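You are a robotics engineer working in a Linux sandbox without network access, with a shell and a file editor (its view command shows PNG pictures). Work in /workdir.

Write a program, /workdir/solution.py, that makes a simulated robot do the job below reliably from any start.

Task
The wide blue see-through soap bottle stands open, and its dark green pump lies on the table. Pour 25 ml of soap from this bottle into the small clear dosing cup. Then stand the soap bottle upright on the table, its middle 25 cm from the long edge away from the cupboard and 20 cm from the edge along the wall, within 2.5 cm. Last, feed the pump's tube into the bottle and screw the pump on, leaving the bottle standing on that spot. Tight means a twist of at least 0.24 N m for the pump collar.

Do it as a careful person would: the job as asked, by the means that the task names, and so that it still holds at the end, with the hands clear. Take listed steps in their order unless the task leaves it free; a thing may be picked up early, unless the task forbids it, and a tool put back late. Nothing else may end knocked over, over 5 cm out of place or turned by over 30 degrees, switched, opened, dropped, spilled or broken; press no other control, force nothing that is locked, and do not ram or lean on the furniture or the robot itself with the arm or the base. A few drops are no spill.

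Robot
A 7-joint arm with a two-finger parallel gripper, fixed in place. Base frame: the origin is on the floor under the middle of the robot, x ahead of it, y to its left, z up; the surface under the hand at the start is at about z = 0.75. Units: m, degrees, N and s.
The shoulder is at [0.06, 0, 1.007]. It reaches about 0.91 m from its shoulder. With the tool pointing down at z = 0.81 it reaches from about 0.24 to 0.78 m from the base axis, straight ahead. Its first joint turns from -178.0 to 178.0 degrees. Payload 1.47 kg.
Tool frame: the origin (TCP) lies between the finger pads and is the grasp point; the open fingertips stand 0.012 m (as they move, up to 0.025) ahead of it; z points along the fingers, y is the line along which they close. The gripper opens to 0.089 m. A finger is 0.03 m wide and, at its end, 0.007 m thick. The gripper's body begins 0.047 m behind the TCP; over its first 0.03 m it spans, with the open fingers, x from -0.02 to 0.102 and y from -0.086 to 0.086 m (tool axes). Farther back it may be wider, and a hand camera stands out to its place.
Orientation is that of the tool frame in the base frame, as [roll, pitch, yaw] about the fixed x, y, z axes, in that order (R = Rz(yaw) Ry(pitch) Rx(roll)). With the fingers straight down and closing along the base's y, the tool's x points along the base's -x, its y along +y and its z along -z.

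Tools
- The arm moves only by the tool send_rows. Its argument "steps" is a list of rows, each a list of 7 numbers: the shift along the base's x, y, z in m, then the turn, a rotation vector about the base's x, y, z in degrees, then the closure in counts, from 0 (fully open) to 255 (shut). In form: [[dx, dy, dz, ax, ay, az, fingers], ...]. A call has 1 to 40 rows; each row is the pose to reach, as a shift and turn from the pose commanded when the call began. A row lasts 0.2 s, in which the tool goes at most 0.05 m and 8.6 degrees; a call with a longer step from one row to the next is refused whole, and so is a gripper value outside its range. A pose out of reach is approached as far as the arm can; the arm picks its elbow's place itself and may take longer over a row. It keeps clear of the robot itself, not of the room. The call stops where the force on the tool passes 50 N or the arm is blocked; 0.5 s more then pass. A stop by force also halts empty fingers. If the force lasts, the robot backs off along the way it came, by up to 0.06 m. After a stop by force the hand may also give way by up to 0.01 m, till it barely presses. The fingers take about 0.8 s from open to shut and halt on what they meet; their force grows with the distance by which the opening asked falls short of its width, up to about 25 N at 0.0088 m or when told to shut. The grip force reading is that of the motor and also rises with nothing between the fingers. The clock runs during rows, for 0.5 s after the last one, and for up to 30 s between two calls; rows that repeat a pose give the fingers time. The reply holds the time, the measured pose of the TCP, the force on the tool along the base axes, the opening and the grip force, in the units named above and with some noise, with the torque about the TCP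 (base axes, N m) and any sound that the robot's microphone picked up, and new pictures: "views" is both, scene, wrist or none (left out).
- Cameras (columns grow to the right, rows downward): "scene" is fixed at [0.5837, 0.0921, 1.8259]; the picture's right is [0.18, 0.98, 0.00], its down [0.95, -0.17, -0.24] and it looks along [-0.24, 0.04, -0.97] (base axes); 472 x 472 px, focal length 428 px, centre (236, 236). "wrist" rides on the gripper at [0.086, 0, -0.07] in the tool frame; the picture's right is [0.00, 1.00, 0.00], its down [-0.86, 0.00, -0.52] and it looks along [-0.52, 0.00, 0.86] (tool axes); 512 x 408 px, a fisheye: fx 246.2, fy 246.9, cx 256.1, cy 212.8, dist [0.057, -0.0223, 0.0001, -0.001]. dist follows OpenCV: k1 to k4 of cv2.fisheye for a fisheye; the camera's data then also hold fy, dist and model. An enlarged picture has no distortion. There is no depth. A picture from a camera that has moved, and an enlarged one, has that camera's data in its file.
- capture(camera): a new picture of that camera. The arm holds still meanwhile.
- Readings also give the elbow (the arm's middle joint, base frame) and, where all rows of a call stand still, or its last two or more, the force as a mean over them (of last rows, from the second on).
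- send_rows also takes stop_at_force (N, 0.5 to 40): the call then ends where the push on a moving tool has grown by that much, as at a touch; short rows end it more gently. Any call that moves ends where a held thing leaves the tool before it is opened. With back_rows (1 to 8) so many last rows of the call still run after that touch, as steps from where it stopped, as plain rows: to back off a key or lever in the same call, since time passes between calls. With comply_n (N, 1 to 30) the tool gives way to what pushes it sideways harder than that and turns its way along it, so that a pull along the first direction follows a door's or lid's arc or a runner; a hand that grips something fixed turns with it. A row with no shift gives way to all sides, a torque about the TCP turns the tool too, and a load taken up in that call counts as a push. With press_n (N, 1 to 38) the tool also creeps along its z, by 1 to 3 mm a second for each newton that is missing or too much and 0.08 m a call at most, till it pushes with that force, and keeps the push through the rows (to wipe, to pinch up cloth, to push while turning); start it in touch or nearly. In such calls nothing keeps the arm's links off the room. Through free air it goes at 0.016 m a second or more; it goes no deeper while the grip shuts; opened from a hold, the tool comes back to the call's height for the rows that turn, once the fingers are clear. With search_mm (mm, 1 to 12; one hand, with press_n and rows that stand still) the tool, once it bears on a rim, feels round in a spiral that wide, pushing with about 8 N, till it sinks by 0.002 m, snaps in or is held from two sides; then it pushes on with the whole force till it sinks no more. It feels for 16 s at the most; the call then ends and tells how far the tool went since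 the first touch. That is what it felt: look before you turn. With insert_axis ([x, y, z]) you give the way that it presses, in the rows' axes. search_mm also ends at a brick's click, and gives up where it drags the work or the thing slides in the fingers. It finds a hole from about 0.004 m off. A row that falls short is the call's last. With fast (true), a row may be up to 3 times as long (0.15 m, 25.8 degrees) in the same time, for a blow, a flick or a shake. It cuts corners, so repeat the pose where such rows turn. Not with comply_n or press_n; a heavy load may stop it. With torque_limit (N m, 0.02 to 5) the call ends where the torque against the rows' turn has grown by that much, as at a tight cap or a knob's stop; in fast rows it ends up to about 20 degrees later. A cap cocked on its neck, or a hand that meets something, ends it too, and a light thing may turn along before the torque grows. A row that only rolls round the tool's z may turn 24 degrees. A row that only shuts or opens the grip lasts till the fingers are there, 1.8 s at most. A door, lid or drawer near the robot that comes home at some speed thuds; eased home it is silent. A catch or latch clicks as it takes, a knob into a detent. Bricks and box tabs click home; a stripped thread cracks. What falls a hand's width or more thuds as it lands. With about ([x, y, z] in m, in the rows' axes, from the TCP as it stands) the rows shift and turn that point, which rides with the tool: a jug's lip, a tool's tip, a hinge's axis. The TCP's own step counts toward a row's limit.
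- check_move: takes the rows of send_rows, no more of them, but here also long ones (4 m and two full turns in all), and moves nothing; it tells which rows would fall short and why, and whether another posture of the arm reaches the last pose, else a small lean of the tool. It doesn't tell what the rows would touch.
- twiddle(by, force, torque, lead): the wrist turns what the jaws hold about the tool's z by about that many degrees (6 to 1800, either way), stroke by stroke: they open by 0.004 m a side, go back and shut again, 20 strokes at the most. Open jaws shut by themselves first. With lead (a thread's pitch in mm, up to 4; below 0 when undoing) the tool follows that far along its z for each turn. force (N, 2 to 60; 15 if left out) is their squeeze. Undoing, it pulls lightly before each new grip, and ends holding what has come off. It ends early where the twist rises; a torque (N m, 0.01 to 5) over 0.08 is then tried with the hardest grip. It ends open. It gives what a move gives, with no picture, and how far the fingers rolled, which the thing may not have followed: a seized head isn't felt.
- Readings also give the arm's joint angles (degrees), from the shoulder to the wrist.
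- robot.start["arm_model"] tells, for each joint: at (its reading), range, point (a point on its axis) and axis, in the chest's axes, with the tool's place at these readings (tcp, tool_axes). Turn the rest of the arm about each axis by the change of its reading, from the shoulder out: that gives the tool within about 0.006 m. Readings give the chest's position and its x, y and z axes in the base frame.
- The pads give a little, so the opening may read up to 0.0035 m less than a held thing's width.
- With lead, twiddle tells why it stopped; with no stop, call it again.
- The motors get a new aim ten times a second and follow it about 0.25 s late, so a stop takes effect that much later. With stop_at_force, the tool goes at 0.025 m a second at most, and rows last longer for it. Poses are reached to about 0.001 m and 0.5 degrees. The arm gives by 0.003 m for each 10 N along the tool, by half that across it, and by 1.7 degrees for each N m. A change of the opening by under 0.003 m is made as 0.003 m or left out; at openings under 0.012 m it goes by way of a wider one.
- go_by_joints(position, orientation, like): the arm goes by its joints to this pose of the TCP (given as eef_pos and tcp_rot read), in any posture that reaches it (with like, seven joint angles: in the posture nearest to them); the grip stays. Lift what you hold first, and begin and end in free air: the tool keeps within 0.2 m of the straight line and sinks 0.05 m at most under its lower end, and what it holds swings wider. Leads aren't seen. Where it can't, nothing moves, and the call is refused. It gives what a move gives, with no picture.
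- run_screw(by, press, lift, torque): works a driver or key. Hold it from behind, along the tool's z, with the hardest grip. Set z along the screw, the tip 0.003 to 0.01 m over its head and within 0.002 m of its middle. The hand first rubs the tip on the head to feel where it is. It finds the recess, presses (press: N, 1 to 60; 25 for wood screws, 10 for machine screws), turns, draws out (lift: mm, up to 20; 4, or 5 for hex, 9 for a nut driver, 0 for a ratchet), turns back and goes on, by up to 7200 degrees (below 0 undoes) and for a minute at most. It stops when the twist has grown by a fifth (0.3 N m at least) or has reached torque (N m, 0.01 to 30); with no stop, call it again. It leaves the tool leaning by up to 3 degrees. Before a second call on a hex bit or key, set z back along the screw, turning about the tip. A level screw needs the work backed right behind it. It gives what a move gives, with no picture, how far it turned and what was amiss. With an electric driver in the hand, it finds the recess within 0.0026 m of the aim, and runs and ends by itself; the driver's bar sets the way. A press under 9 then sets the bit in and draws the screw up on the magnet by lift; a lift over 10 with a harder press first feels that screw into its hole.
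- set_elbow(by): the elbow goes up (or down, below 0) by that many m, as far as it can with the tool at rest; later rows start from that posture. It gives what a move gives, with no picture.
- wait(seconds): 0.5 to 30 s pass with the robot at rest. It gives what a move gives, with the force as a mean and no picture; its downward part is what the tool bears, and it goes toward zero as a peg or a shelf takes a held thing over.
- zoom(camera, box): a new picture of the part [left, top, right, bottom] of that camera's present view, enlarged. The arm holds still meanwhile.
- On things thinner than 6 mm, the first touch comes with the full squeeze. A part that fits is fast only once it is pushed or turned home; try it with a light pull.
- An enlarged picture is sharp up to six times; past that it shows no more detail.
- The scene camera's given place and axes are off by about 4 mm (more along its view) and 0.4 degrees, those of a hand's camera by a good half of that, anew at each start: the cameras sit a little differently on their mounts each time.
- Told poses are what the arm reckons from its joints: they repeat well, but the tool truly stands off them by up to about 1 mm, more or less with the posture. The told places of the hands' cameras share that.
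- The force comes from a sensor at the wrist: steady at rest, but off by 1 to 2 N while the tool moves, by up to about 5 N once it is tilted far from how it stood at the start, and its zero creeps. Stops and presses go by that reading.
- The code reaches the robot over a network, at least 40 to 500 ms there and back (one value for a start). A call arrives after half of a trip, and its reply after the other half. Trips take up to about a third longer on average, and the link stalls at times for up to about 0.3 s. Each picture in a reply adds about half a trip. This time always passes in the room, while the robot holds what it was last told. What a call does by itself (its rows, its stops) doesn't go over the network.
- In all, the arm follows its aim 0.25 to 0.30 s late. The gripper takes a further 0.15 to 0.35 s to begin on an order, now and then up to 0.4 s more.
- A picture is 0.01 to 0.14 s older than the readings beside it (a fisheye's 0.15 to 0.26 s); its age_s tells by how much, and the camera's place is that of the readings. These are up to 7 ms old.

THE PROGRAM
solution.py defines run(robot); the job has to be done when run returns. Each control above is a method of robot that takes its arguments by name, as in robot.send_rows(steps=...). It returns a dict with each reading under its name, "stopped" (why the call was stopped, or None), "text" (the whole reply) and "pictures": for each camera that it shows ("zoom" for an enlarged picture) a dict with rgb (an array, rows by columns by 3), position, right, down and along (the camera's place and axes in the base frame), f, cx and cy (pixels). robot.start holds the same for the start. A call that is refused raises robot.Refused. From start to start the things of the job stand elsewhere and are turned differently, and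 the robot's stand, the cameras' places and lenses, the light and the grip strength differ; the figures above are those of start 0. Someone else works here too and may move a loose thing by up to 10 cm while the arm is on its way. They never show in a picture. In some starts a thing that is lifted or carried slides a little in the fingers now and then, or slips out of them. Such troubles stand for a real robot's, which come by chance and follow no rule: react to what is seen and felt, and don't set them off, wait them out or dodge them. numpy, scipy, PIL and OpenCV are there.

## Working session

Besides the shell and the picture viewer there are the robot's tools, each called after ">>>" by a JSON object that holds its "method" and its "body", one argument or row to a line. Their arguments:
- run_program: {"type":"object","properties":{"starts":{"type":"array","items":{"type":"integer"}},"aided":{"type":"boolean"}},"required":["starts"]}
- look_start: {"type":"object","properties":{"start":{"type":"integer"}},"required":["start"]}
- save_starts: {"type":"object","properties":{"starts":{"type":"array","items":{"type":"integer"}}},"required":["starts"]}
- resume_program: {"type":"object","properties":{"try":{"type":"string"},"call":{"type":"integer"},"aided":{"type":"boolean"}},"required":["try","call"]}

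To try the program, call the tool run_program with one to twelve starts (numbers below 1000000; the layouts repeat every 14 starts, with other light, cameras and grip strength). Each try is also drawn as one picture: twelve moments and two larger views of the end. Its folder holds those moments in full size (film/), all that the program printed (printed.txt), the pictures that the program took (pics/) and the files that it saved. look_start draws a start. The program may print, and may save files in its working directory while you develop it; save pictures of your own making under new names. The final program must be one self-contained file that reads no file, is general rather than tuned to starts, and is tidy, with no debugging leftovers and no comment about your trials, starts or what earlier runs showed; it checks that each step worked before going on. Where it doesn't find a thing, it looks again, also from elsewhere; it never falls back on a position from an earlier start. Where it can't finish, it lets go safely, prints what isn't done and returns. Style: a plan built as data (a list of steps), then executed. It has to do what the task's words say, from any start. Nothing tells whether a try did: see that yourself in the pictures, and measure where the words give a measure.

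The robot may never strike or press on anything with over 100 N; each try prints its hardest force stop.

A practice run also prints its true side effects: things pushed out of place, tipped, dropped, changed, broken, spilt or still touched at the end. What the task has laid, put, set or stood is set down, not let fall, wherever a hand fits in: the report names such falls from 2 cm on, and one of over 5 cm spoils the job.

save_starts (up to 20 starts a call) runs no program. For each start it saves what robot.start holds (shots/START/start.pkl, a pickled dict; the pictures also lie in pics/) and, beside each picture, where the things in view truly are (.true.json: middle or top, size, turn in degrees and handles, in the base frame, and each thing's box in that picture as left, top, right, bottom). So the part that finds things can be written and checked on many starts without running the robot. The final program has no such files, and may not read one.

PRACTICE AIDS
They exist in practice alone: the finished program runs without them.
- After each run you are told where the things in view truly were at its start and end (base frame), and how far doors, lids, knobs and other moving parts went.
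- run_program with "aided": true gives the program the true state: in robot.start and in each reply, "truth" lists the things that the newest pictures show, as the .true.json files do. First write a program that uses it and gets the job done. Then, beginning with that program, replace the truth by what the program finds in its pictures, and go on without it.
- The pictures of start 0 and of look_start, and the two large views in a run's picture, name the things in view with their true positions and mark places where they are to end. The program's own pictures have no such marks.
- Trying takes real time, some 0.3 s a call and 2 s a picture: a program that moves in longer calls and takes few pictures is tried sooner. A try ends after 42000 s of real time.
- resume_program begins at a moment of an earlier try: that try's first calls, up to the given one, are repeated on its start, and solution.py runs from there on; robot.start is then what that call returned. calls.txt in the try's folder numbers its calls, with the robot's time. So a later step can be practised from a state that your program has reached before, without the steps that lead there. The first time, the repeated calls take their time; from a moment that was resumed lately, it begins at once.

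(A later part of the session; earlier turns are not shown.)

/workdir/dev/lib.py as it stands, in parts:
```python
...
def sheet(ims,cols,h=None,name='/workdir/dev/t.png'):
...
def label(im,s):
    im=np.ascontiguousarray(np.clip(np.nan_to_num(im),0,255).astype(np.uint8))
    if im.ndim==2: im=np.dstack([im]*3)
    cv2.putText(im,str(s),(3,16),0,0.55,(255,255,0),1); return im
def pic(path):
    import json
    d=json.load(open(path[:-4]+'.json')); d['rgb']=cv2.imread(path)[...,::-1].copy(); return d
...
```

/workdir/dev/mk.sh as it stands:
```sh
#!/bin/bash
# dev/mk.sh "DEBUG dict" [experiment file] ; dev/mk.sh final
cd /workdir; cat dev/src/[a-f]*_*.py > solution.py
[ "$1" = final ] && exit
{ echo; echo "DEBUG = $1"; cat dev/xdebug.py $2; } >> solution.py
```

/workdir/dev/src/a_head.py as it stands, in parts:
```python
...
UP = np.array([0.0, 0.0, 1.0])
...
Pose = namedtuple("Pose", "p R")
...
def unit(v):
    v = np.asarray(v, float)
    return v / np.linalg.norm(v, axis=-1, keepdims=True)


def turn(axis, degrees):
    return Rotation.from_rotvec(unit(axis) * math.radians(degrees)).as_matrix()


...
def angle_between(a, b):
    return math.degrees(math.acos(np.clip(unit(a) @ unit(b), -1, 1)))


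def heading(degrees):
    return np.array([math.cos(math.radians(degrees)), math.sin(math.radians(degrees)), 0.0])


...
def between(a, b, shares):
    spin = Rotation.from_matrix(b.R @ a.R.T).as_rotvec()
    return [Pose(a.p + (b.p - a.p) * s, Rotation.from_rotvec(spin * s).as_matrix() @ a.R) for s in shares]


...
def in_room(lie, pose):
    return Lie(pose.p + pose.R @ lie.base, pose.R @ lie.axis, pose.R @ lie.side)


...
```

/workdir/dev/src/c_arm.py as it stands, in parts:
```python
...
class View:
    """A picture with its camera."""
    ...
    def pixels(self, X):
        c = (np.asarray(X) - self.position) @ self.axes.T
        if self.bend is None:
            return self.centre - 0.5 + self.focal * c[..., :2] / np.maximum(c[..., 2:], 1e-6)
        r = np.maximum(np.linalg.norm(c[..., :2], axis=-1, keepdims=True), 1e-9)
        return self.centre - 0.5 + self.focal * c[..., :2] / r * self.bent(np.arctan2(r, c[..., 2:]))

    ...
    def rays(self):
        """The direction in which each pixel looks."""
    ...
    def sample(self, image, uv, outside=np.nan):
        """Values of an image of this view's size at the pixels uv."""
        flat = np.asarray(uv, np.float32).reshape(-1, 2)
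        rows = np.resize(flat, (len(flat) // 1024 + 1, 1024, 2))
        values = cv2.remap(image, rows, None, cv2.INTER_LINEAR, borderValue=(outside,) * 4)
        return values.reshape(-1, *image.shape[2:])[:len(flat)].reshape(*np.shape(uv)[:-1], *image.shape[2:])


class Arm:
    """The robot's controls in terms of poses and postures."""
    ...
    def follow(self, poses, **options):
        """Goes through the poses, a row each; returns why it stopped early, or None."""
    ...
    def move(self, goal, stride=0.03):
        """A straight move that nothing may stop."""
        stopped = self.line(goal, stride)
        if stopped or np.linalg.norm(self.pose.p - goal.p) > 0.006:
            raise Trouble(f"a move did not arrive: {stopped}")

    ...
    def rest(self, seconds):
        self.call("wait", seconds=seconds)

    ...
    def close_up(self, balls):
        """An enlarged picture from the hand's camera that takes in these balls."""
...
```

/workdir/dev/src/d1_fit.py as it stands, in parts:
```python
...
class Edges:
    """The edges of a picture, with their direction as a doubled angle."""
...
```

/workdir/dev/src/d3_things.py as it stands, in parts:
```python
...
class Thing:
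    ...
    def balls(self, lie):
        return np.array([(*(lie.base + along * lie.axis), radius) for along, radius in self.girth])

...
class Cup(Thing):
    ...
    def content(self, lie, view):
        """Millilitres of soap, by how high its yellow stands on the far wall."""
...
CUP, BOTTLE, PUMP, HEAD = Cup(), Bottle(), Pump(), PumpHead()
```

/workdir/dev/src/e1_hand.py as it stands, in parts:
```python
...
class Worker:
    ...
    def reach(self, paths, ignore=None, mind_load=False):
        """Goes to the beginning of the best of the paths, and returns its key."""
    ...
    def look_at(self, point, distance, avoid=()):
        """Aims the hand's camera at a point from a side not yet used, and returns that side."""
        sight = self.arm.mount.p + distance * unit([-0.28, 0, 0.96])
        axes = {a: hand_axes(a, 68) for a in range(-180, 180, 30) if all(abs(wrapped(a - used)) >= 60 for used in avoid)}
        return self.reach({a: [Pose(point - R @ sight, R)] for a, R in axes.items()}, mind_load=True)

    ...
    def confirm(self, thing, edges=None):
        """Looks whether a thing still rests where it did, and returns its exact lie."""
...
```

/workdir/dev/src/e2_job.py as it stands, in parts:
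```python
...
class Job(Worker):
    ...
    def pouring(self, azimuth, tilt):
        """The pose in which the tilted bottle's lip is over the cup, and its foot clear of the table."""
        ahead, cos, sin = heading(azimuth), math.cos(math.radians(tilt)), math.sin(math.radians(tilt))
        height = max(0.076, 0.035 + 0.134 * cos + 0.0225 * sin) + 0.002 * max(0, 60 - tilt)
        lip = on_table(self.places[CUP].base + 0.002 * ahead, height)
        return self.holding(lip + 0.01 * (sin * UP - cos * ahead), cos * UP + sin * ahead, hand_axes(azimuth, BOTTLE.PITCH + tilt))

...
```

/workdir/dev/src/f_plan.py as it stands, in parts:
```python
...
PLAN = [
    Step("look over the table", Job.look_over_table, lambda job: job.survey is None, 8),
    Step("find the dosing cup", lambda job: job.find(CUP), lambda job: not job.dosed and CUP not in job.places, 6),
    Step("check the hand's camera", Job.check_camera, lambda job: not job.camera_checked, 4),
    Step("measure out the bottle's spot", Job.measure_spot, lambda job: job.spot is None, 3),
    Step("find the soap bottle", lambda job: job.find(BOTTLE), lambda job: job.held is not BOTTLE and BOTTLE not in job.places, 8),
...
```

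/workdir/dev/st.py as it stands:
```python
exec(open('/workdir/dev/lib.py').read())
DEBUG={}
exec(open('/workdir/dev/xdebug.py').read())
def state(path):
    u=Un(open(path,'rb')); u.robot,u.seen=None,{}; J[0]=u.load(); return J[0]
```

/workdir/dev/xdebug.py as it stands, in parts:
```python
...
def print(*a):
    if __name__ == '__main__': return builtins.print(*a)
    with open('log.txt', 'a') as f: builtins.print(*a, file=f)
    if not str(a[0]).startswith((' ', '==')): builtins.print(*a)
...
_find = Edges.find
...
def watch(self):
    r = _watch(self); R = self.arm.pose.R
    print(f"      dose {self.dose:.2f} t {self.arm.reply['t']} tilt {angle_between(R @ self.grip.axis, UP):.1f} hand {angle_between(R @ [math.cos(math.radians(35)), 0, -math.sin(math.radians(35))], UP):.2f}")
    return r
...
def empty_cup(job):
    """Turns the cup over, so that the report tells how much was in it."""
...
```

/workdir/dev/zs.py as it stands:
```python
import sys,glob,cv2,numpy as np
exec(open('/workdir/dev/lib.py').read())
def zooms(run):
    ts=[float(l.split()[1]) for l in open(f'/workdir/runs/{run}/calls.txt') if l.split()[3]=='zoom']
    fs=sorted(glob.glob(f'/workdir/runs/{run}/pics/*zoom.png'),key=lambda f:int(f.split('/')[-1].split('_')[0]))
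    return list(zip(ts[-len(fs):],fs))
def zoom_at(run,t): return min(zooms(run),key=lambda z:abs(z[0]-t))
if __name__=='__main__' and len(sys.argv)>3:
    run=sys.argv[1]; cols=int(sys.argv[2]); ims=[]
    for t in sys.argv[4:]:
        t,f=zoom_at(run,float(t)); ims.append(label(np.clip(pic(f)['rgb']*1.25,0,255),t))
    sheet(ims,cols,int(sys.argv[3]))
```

View /workdir/runs/022_start26/film.png

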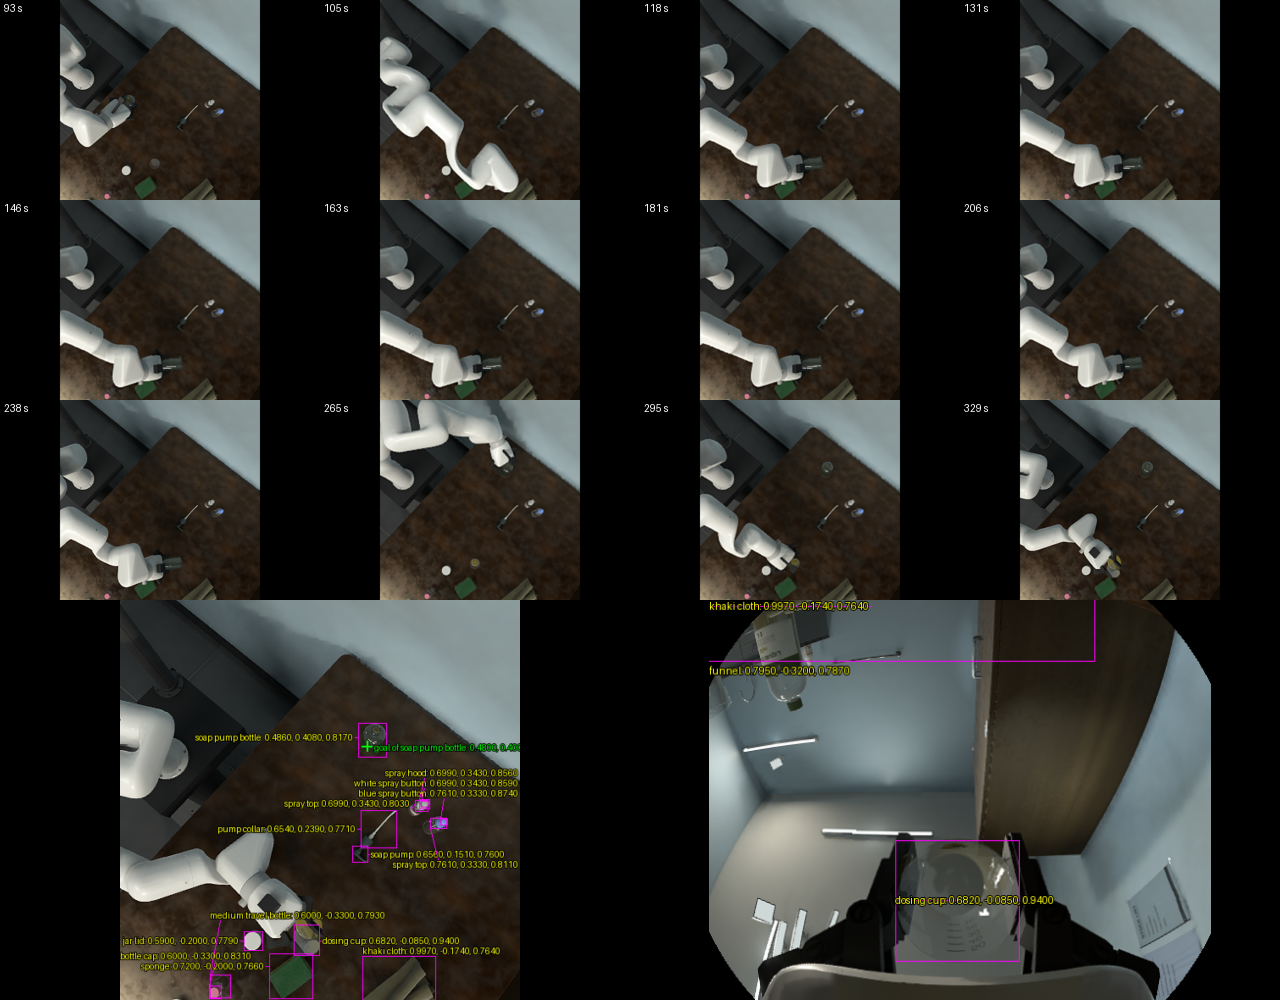

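```bash
cd /workdir
cat > dev/v19.py <<'EOF'
import sys
sys.argv=['x']
exec(open('/workdir/dev/st.py').read())
exec(open('/workdir/dev/zs.py').read().split("exec(open('/workdir/dev/lib.py').read())")[1])
job=state(glob.glob('/workdir/runs/021_start26/state_*.pkl')[0])
cup=job.places[CUP]; m=job.arm.mount
for t,f in zooms('021_start26'):
    if not 119<t<225: continue
    v=View(pic(f)); R=v.axes.T@m.R   # axes = mount.R @ R.T
    pose=Pose(v.position-R@m.p,R); v.position-=R@job.arm.camera_error
    e=Edges(v)
    c,s=_find(e,CUP,cup,CUP.play); b,s2=_find(e,BOTTLE,in_room(job.grip,pose),BOTTLE.play_in_hand)
    hand=angle_between(R @ [math.cos(math.radians(35)), 0, -math.sin(math.radians(35))], UP)
    builtins.print(f"{t} f{v.focal[0]:.0f} {CUP.content(c,v):.1f} z{(c.base[2]-.75)*1000:.1f} tilt {angle_between(b.axis,UP):.1f} hand {hand:.2f} lip {(b.base[2]-.75)*1000:.1f}",end=' | ')
EOF
time python3 dev/v19.py | fold -w 220
```

```text
120.8 f188 0.0 z-0.6 tilt 88.3 hand 93.64 lip 85.5 | 123.5 f189 0.0 z-0.1 tilt 88.3 hand 93.60 lip 86.3 | 124.8 f148 0.0 z-0.1 tilt 88.2 hand 94.03 lip 86.6 | 126.2 f148 0.0 z-0.3 tilt 88.5 hand 94.03 lip 86.7 | 127.5 f1
47 0.0 z-0.4 tilt 89.1 hand 94.43 lip 86.6 | 128.9 f147 0.0 z-0.2 tilt 89.1 hand 94.43 lip 86.8 | 130.2 f148 0.0 z-0.2 tilt 89.2 hand 94.85 lip 85.7 | 131.6 f186 0.0 z-0.3 tilt 89.4 hand 94.86 lip 87.1 | 132.9 f147 0.2 z
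-0.1 tilt 88.3 hand 95.29 lip 87.2 | 134.4 f147 2.2 z0.0 tilt 87.4 hand 95.28 lip 86.3 | 135.7 f147 2.0 z0.2 tilt 87.3 hand 95.28 lip 87.0 | 137.2 f147 2.3 z0.1 tilt 87.2 hand 95.28 lip 86.9 | 138.7 f186 3.0 z-0.4 tilt 8
7.6 hand 95.71 lip 86.7 | 140.2 f186 3.9 z-0.4 tilt 87.6 hand 95.70 lip 86.3 | 141.6 f148 4.9 z-0.2 tilt 87.9 hand 95.70 lip 86.6 | 143.1 f148 4.7 z-0.1 tilt 88.0 hand 95.70 lip 86.6 | 144.7 f146 4.5 z0.1 tilt 88.5 hand 
96.10 lip 86.0 | 146.3 f146 4.4 z0.0 tilt 88.2 hand 96.09 lip 86.3 | 147.6 f148 4.4 z-0.0 tilt 88.4 hand 96.09 lip 86.9 | 149.2 f148 4.5 z0.1 tilt 88.2 hand 96.09 lip 86.9 | 150.6 f186 6.1 z0.2 tilt 88.6 hand 96.53 lip 8
6.5 | 152.1 f186 6.0 z0.0 tilt 88.5 hand 96.51 lip 86.7 | 153.5 f148 6.1 z-0.1 tilt 88.5 hand 96.49 lip 86.8 | 155.0 f148 6.2 z-0.1 tilt 88.4 hand 96.50 lip 86.8 | 156.5 f148 6.2 z-0.1 tilt 88.5 hand 96.50 lip 86.7 | 158
.0 f148 6.2 z-0.2 tilt 88.5 hand 96.49 lip 86.7 | 159.4 f146 6.2 z-0.1 tilt 89.0 hand 96.92 lip 86.2 | 161.0 f186 6.0 z-0.2 tilt 89.0 hand 96.92 lip 86.3 | 162.3 f148 6.0 z0.0 tilt 88.7 hand 96.91 lip 87.0 | 163.9 f148 6
.0 z0.0 tilt 88.9 hand 96.92 lip 86.8 | 165.2 f186 6.0 z0.0 tilt 89.2 hand 97.34 lip 87.3 | 166.8 f146 6.0 z0.1 tilt 89.5 hand 97.33 lip 87.0 | 168.1 f147 5.8 z0.1 tilt 89.6 hand 97.35 lip 86.2 | 169.7 f147 6.0 z0.1 tilt
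 89.4 hand 97.35 lip 86.5 | 171.0 f148 6.0 z-0.1 tilt 90.0 hand 97.79 lip 86.2 | 172.5 f148 5.8 z-0.1 tilt 90.0 hand 97.78 lip 86.3 | 173.8 f146 6.0 z-0.2 tilt 89.7 hand 97.76 lip 87.0 | 175.4 f186 5.8 z-0.2 tilt 89.6 ha
nd 97.76 lip 87.2 | 176.8 f147 4.9 z0.0 tilt 90.2 hand 98.19 lip 86.5 | 178.3 f146 4.9 z0.1 tilt 90.1 hand 98.18 lip 86.5 | 179.7 f146 5.3 z-0.1 tilt 90.3 hand 98.21 lip 86.8 | 181.3 f146 5.5 z-0.0 tilt 90.4 hand 98.21 l
ip 86.8 | 182.6 f186 6.1 z-0.3 tilt 90.9 hand 98.62 lip 86.7 | 184.2 f146 6.0 z-0.2 tilt 91.0 hand 98.61 lip 86.6 | 185.5 f147 4.7 z-0.0 tilt 91.0 hand 98.61 lip 86.2 | 187.1 f146 4.7 z-0.1 tilt 91.3 hand 98.61 lip 86.0 
| 188.4 f146 4.9 z-0.4 tilt 91.7 hand 99.06 lip 85.8 | 190.2 f146 4.9 z-0.3 tilt 91.5 hand 99.05 lip 86.0 | 191.5 f146 4.9 z-0.3 tilt 91.6 hand 99.05 lip 85.9 | 193.0 f146 5.0 z-0.3 tilt 91.4 hand 99.05 lip 86.0 | 194.4 
f148 15.7 z-0.2 tilt 91.6 hand 99.05 lip 86.6 | 196.0 f148 16.7 z-0.2 tilt 91.7 hand 99.05 lip 86.6 | 197.4 f147 16.6 z-0.0 tilt 92.3 hand 99.51 lip 86.2 | 199.0 f147 16.7 z0.1 tilt 92.1 hand 99.50 lip 86.5 | 200.4 f147 
16.6 z-0.2 tilt 91.9 hand 99.50 lip 86.8 | 201.9 f147 18.7 z-0.1 tilt 91.9 hand 99.50 lip 86.8 | 204.0 f147 18.7 z-0.2 tilt 91.8 hand 99.50 lip 86.8 | 206.0 f147 18.7 z-0.2 tilt 92.0 hand 99.50 lip 86.8 | 208.1 f147 18.7
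 z-0.2 tilt 92.0 hand 99.50 lip 86.8 | 210.2 f147 18.7 z-0.2 tilt 91.9 hand 99.50 lip 86.8 | 212.3 f147 18.9 z-0.2 tilt 91.9 hand 99.50 lip 86.8 | 214.5 f147 18.7 z-0.2 tilt 92.0 hand 99.50 lip 86.8 | 216.5 f147 18.9 z-0
.2 tilt 92.0 hand 99.50 lip 86.8 | 218.6 f147 18.7 z-0.2 tilt 91.9 hand 99.50 lip 86.8 | 218.9 f147 18.7 z-0.2 tilt 91.9 hand 99.50 lip 86.8 | 221.9 f208 18.7 z-0.0 tilt 81.9 hand 89.67 lip 86.7 | 
real	1m18.612s
user	2m25.283s
sys	0m3.947s
```

```bash
cd /workdir; python3 dev/zs.py 022_start26 4 450 192.7 194.8 237.5 244.9 249.2 277 295.3; ls runs/022_start26/film; grep -h "" runs/00[4-9]*/printed.txt runs/01[0-2]*/printed.txt | grep -i -c spill
```

```text
00_93s.png
01_105s.png
02_118s.png
03_131s.png
04_146s.png
05_163s.png
06_181s.png
07_206s.png
08_238s.png
09_265s.png
10_295s.png
11_329s.png
0
```

View /workdir/dev/t.png

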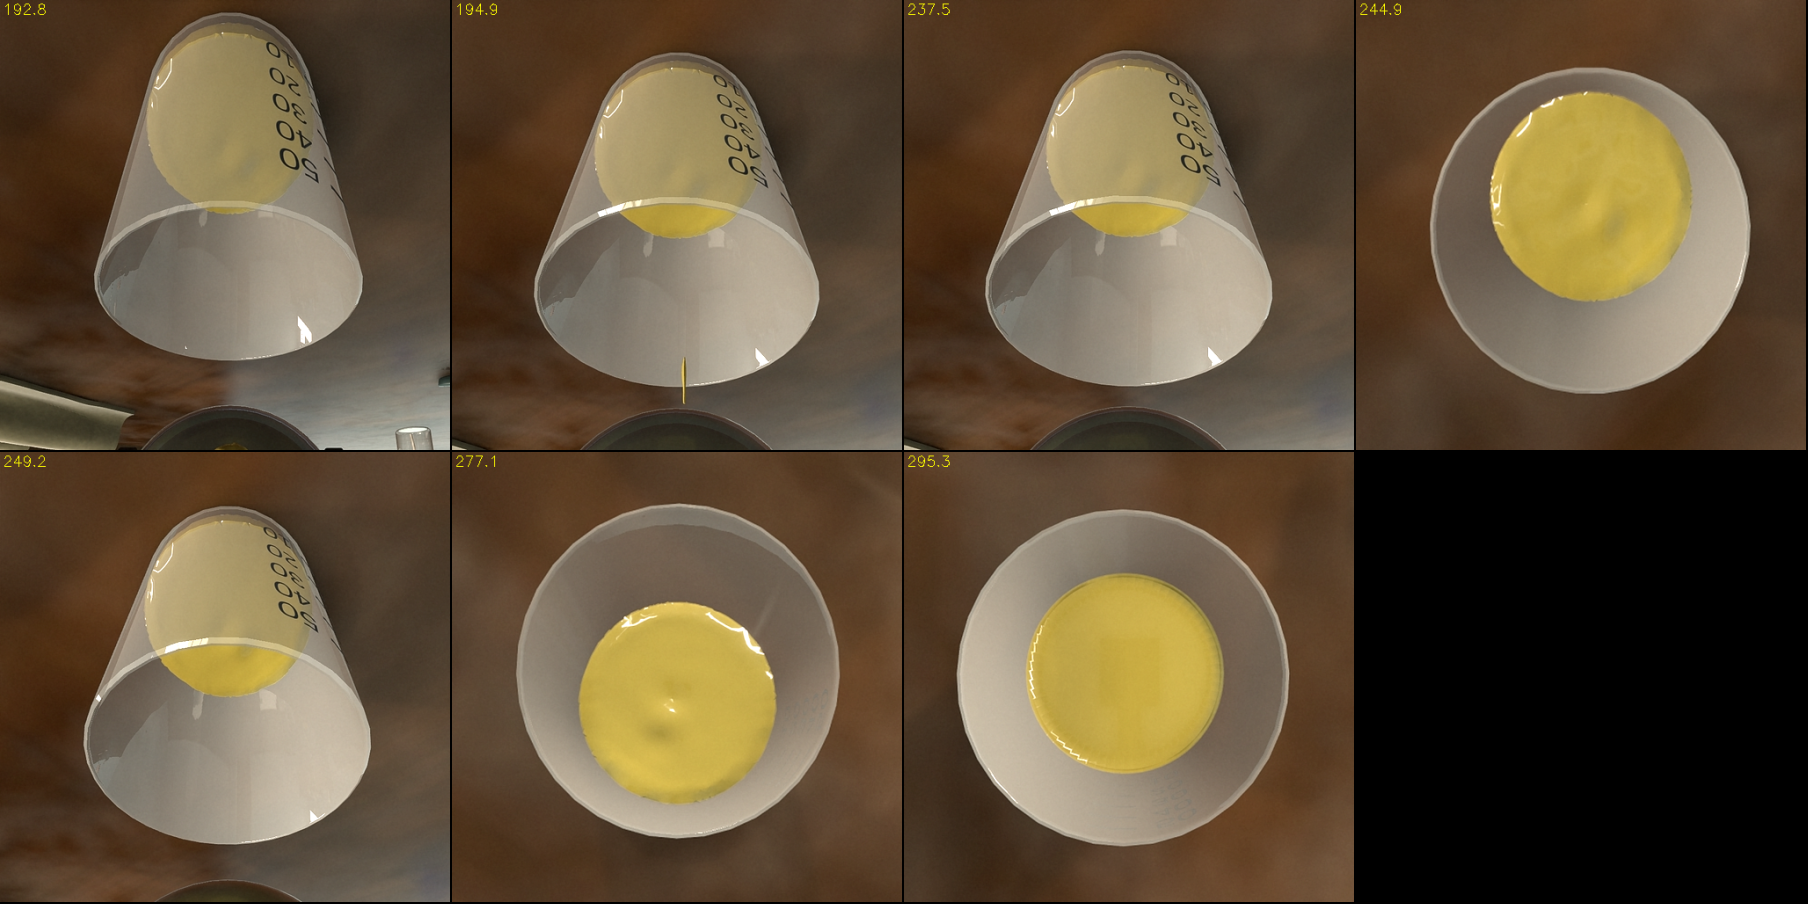

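```bash
cd /workdir; cat > dev/v20.py <<'EOF'
import sys
sys.argv=['x']
exec(open('/workdir/dev/st.py').read())
exec(open('/workdir/dev/zs.py').read().split("exec(open('/workdir/dev/lib.py').read())")[1])
a=pic(zoom_at('022_start26',192.8)[1]); b=pic(zoom_at('021_start26',193.0)[1]); c=pic(zoom_at('021_start26',194.4)[1])
print({k:v for k,v in a.items() if k!='rgb'}); print({k:v for k,v in b.items() if k!='rgb'})
A=View(a); ims=[A.rgb]
for x in (b,c):
    B=View(x); ims.append(B.sample(B.rgb,B.pixels(B.position+A.rays()),0))
ims.append(np.dstack([ims[0][...,1],ims[1][...,1],ims[1][...,1]]))
sheet([i*1.3 for i in ims],4,450)
EOF
python3 dev/v20.py; diff <(cut -d' ' -f2- runs/021_start26/calls.txt | head -170) <(cut -d' ' -f2- runs/022_start26/calls.txt | head -170) | head -8; diff <(cut -d' ' -f2- runs/021_start26/calls.txt | head -170) <(cut -d' ' -f2- runs/022_start26/calls.txt | head -170) | wc -l
```

```text
{'position': [0.6352, -0.1234, 0.8329], 'right': [-0.7101, 0.7041, -0.0034], 'down': [0.1776, 0.1838, 0.9668], 'along': [0.6813, 0.686, -0.2557], 'f': 368.9, 'cx': 264.1, 'cy': 465.9, 'age_s': 0.239}
{'position': [0.6356, -0.124, 0.8326], 'right': [-0.7106, 0.7035, -0.0076], 'down': [0.1746, 0.1868, 0.9668], 'along': [0.6816, 0.6856, -0.2555], 'f': 146.2, 'cx': 313.2, 'cy': 313.2, 'age_s': 0.246}
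60,67c60,67
< 99.0 s go_by_joints
< 102.2 s go_by_joints
< 105.0 s go_by_joints
< 105.3 s zoom
< 108.6 s send_rows
< 108.9 s zoom
< 111.9 s send_rows
154
```

View /workdir/dev/t.png

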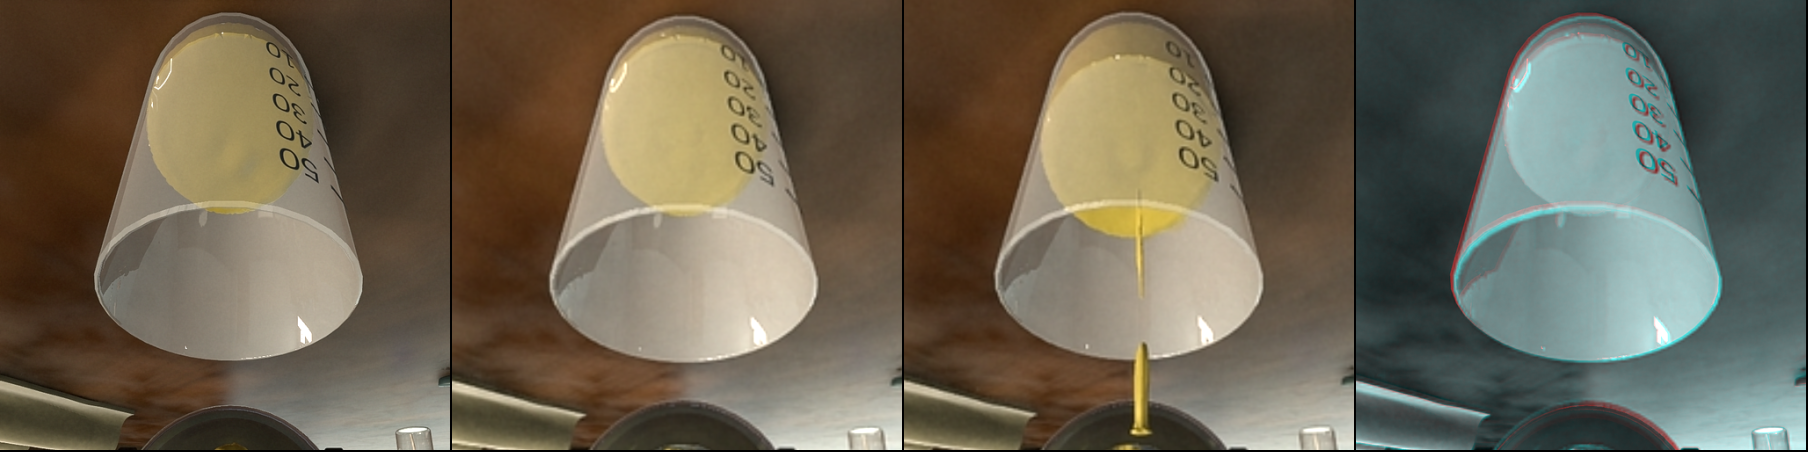

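```bash
cd /workdir; cat > dev/v21.py <<'EOF'
import sys
sys.argv=['x']
exec(open('/workdir/dev/st.py').read())
exec(open('/workdir/dev/zs.py').read().split("exec(open('/workdir/dev/lib.py').read())")[1])
job=state(glob.glob('/workdir/runs/021_start26/state_*.pkl')[0])
cup=job.places[CUP]; m=job.arm.mount; ims=[]
for run,ts in (('021_start26',(246.4,250.2,252.9)),('020_start26',(235.4,240.7,251,254.4,258.8,268.9)),('022_start26',(237.5,242.6,277.1,295.3))):
  for t in ts:
    t,f=zoom_at(run,t)
    v=View(pic(f)); R=v.axes.T@m.R
    v.position-=R@job.arm.camera_error
    e=Edges(v)
    c,s=_find(e,CUP,cup,CUP.play)
    # disc fit: yellow region boundary -> height
    red,green,blue=np.moveaxis(np.log(v.rgb+4),-1,0); y=green-blue-1.1*(red-green)
    hs=np.arange(0.002,0.035,0.0001); a=np.radians(np.arange(0,360,4)); out=np.c_[np.cos(a),np.sin(a),0*a]
    def ringv(dr): return v.sample(y.astype(np.float32),v.pixels(c.base+hs[:,None,None]*UP+(0.01765+0.127*hs+dr)[:,None,None]*out),0.)
    away=unit((c.base-v.position)*[1,1,0]); far=(out@away)>0.3
    sc=(ringv(-0.0004)-ringv(0.0004)); 
    builtins.print(run,t,f"content {CUP.content(c,v):.1f} h_far {hs[sc[:,far].mean(1).argmax()]*1000:.1f} h_all {hs[sc.mean(1).argmax()]*1000:.1f} z {(c.base[2]-.75)*1000:.1f} elev {90-angle_between(v.position-c.base-0.02*UP,UP):.0f}")
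    p=v.pixels(c.base+0.028*UP); s=v.focal[0]*0.034/np.linalg.norm(c.base+0.03*UP-v.position)
    M=np.array([[2*s/300,0,p[0]-s],[0,2*s/300,p[1]-s*1.2]])
    ims.append(label(cv2.warpAffine(v.rgb,M,(300,340),flags=cv2.WARP_INVERSE_MAP|cv2.INTER_CUBIC)*1.1,f"{run[:3]} {t}"))
sheet(ims[:12],6)
EOF
python3 dev/v21.py
```

```text
021_start26 246.4 content 18.6 h_far 15.8 h_all 15.9 z -0.1 elev 52
021_start26 250.2 content 20.0 h_far 15.6 h_all 15.3 z 0.5 elev 75
021_start26 252.9 content 18.6 h_far 15.8 h_all 15.8 z 0.3 elev 54
020_start26 235.4 content 22.2 h_far 17.8 h_all 17.6 z -0.2 elev 44
020_start26 240.7 content 22.5 h_far 18.4 h_all 18.4 z -0.2 elev 48
020_start26 251.0 content 26.6 h_far 19.8 h_all 19.6 z 0.5 elev 81
020_start26 254.4 content 26.1 h_far 20.0 h_all 20.0 z 0.2 elev 74
020_start26 258.8 content 25.2 h_far 20.2 h_all 19.8 z 0.0 elev 46
020_start26 268.9 content 25.0 h_far 20.1 h_all 20.1 z -0.0 elev 50
022_start26 237.5 content 6.1 h_far 5.6 h_all 5.5 z -0.4 elev 52
022_start26 242.6 content 6.7 h_far 6.1 h_all 6.2 z -0.1 elev 74
022_start26 277.1 content 7.9 h_far 6.8 h_all 6.7 z -0.4 elev 84
022_start26 295.3 content 8.5 h_far 7.8 h_all 7.7 z -0.4 elev 90
```

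View /workdir/dev/t.png

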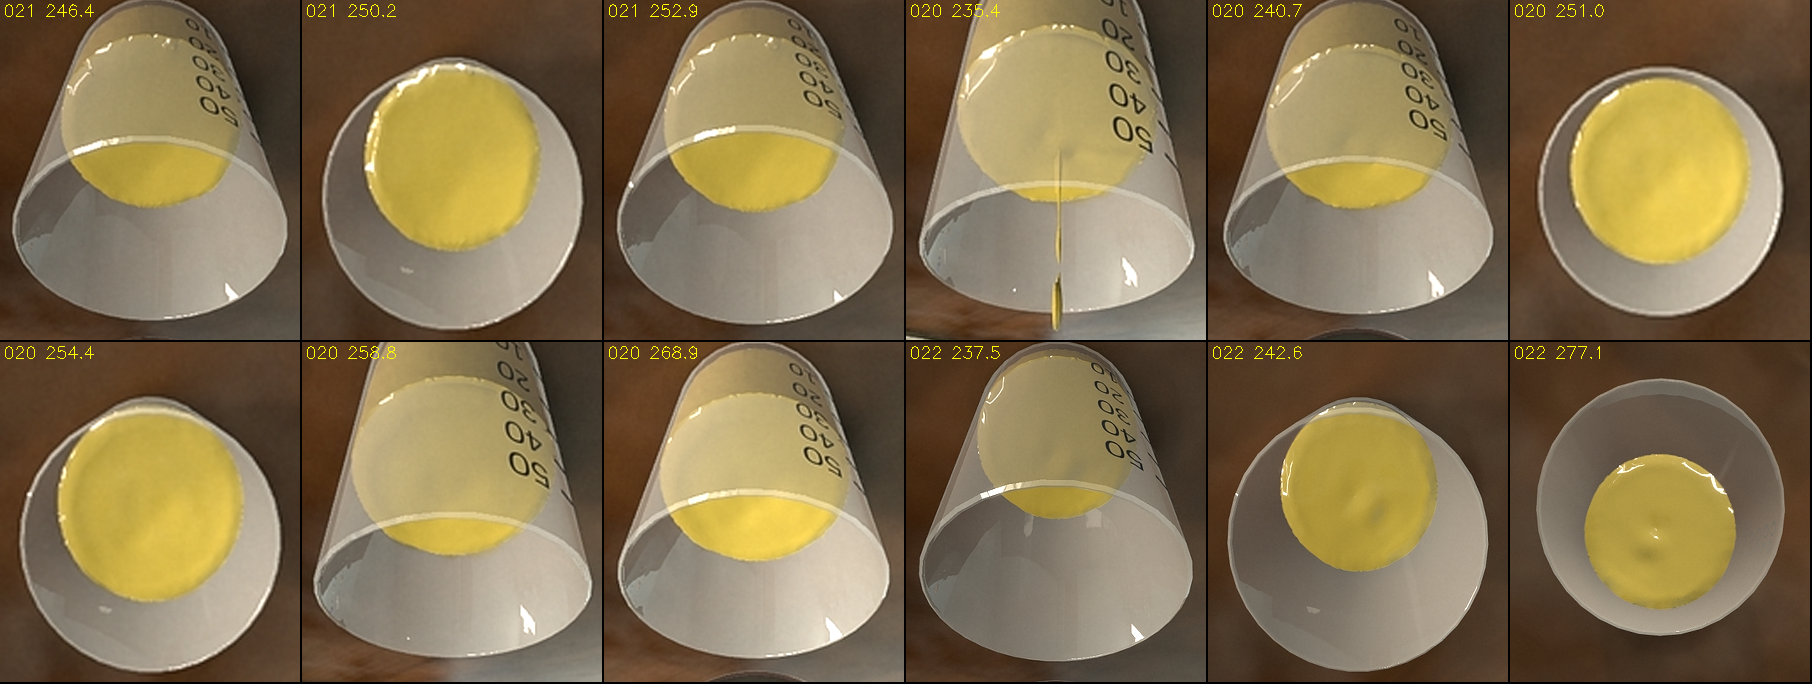

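```bash
cd /workdir; grep zoom runs/020_start26/calls.txt | sed -n '4,14p' | tr '\n' ' '; python3 dev/zs.py 020_start26 4 450 74.3 80.5 85 89 93 105 279.9 292.3
```

```text
38 59.5 s zoom 40 62.3 s zoom 46 74.3 s zoom 49 79.0 s zoom 51 82.5 s zoom 54 87.2 s zoom 57 92.6 s zoom 63 105.3 s zoom 65 108.8 s zoom 67 112.0 s zoom 70 116.9 s zoom 
```

View /workdir/dev/t.png

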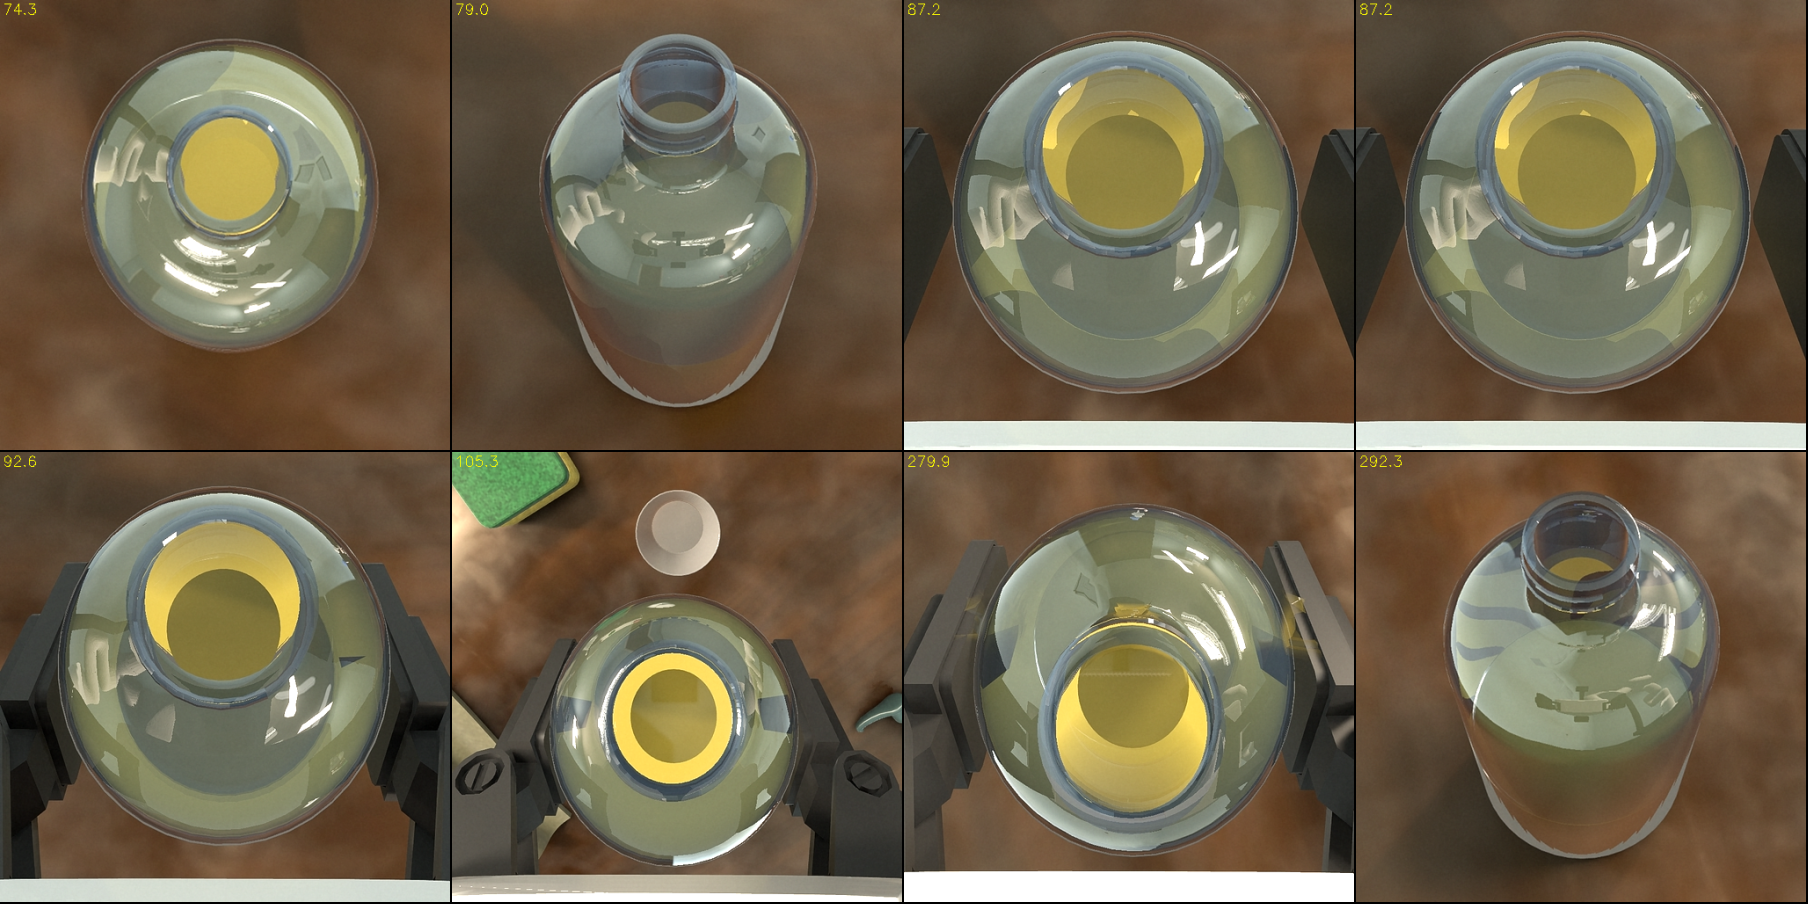

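```bash
cd /workdir
cat >> dev/xdebug.py <<'EOF'

def disc(c, v):
    red, green, blue = np.moveaxis(np.log(v.rgb + 4), -1, 0); y = (green - blue - 1.1 * (red - green)).astype(np.float32)
    hs = np.arange(0.002, 0.04, 0.0001); a = np.radians(np.arange(0, 360, 4)); out = np.c_[np.cos(a), np.sin(a), 0 * a]
    def ringv(dr): return v.sample(y, v.pixels(c.base + hs[:, None, None] * UP + (0.01765 + 0.127 * hs + dr)[:, None, None] * out), 0.)
    h = hs[(ringv(-0.0004) - ringv(0.0004)).mean(1).argmax()]
    return float(np.interp(h + 0.0004, CUP.LEVELS, CUP.MILLILITRES))
def quick(job, tag='', refit=True):
    v = job.arm.close_up(CUP.balls(job.places[CUP]))
    c = job.confirm(CUP, Edges(v)) if refit else job.places[CUP]
    d = CUP.content(c, v); R = v.axes.T @ job.arm.mount.R
    hand = angle_between(R @ [math.cos(math.radians(35)), 0, -math.sin(math.radians(35))], UP)
    print(f"      level {d:.1f} disc {disc(c, v):.1f} hand {hand:.2f} t {job.arm.reply['t']} {tag}")
    return d
EOF
cat > dev/x3.py <<'EOF'
def pour(job):
    arm = job.arm
    arm.rest(2.0); print('      weight', arm.reply['mean force'], W0)
    azimuth = job.reach({a: [job.pouring(a, tilt) for tilt in (40, 55, 70, 85, 100)] for a in range(-180, 180, 15)}, ignore=CUP, mind_load=True)
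    for tilt in (55, 70, 76):
        job.watch(); arm.move(job.pouring(azimuth, tilt), 0.015)
    job.watch()
    def tip(by, rows=5):
        here = arm.pose; tilt = angle_between(here.R @ job.grip.axis, UP) + by
        aim = job.pouring(azimuth, tilt); R = turn(heading(azimuth + 90), by) @ here.R
        arm.follow(between(here, Pose(aim.p + (aim.R - R) @ job.grip.base, R), np.arange(1, rows + 1) / rows))
        return tilt
    steady = int(abs(START['pictures']['scene']['position'][0]) * 1e4) % 3 == 0
    print('      steady' if steady else '      steps')
    d, G = 0, 9.0
    for i in range(40):
        lack = 25 - d
        if steady and d > 0:
            for j in range(30):
                tip(0.45, 1); d = quick(job, '', False)
                if d > 20.5: break
            break
        final = lack <= 11
        tilt = tip(lack / G if final else min(1.4, (lack - 7.5) / G))
        job.watch(); d = quick(job, '', False)
        if d > 0 and not steady:
            arm.rest(1.0); d = quick(job, '', False)
        if final or tilt > 104: break
    tip(-10, 3); quick(job, 'back')
    arm.rest(5); quick(job, 'waited', False)
    arm.move(job.pouring(azimuth, 70), 0.015); quick(job, '70')
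    arm.move(job.pouring(azimuth, 55), 0.015); quick(job, '55')
    arm.move(job.pouring(azimuth, 40), 0.015)
    arm.rest(5); quick(job, '40')
    job.dose = 25
def last(job):
    job.look_at(job.places[CUP].base + 0.024 * UP, 0.2); quick(job, 'stood')
    try: empty_cup(job)
    except Trouble as t: print('empty', t)
    raise Stop
W0 = []
_shut = Arm.shut
def shut(self):
    self.rest(2.0); W0[:] = self.reply['mean force']; _shut(self)
Arm.shut = shut
PLAN[6] = PLAN[6]._replace(act=pour)
PLAN[8] = PLAN[8]._replace(act=last)
_run2 = run
def run(robot):
    global START
    START = robot.start
    _run2(robot)
EOF
dev/mk.sh "dict(fits=0, moves=0)" dev/x3.py; python3 -c "import solution"
```

```text
(no output)
```

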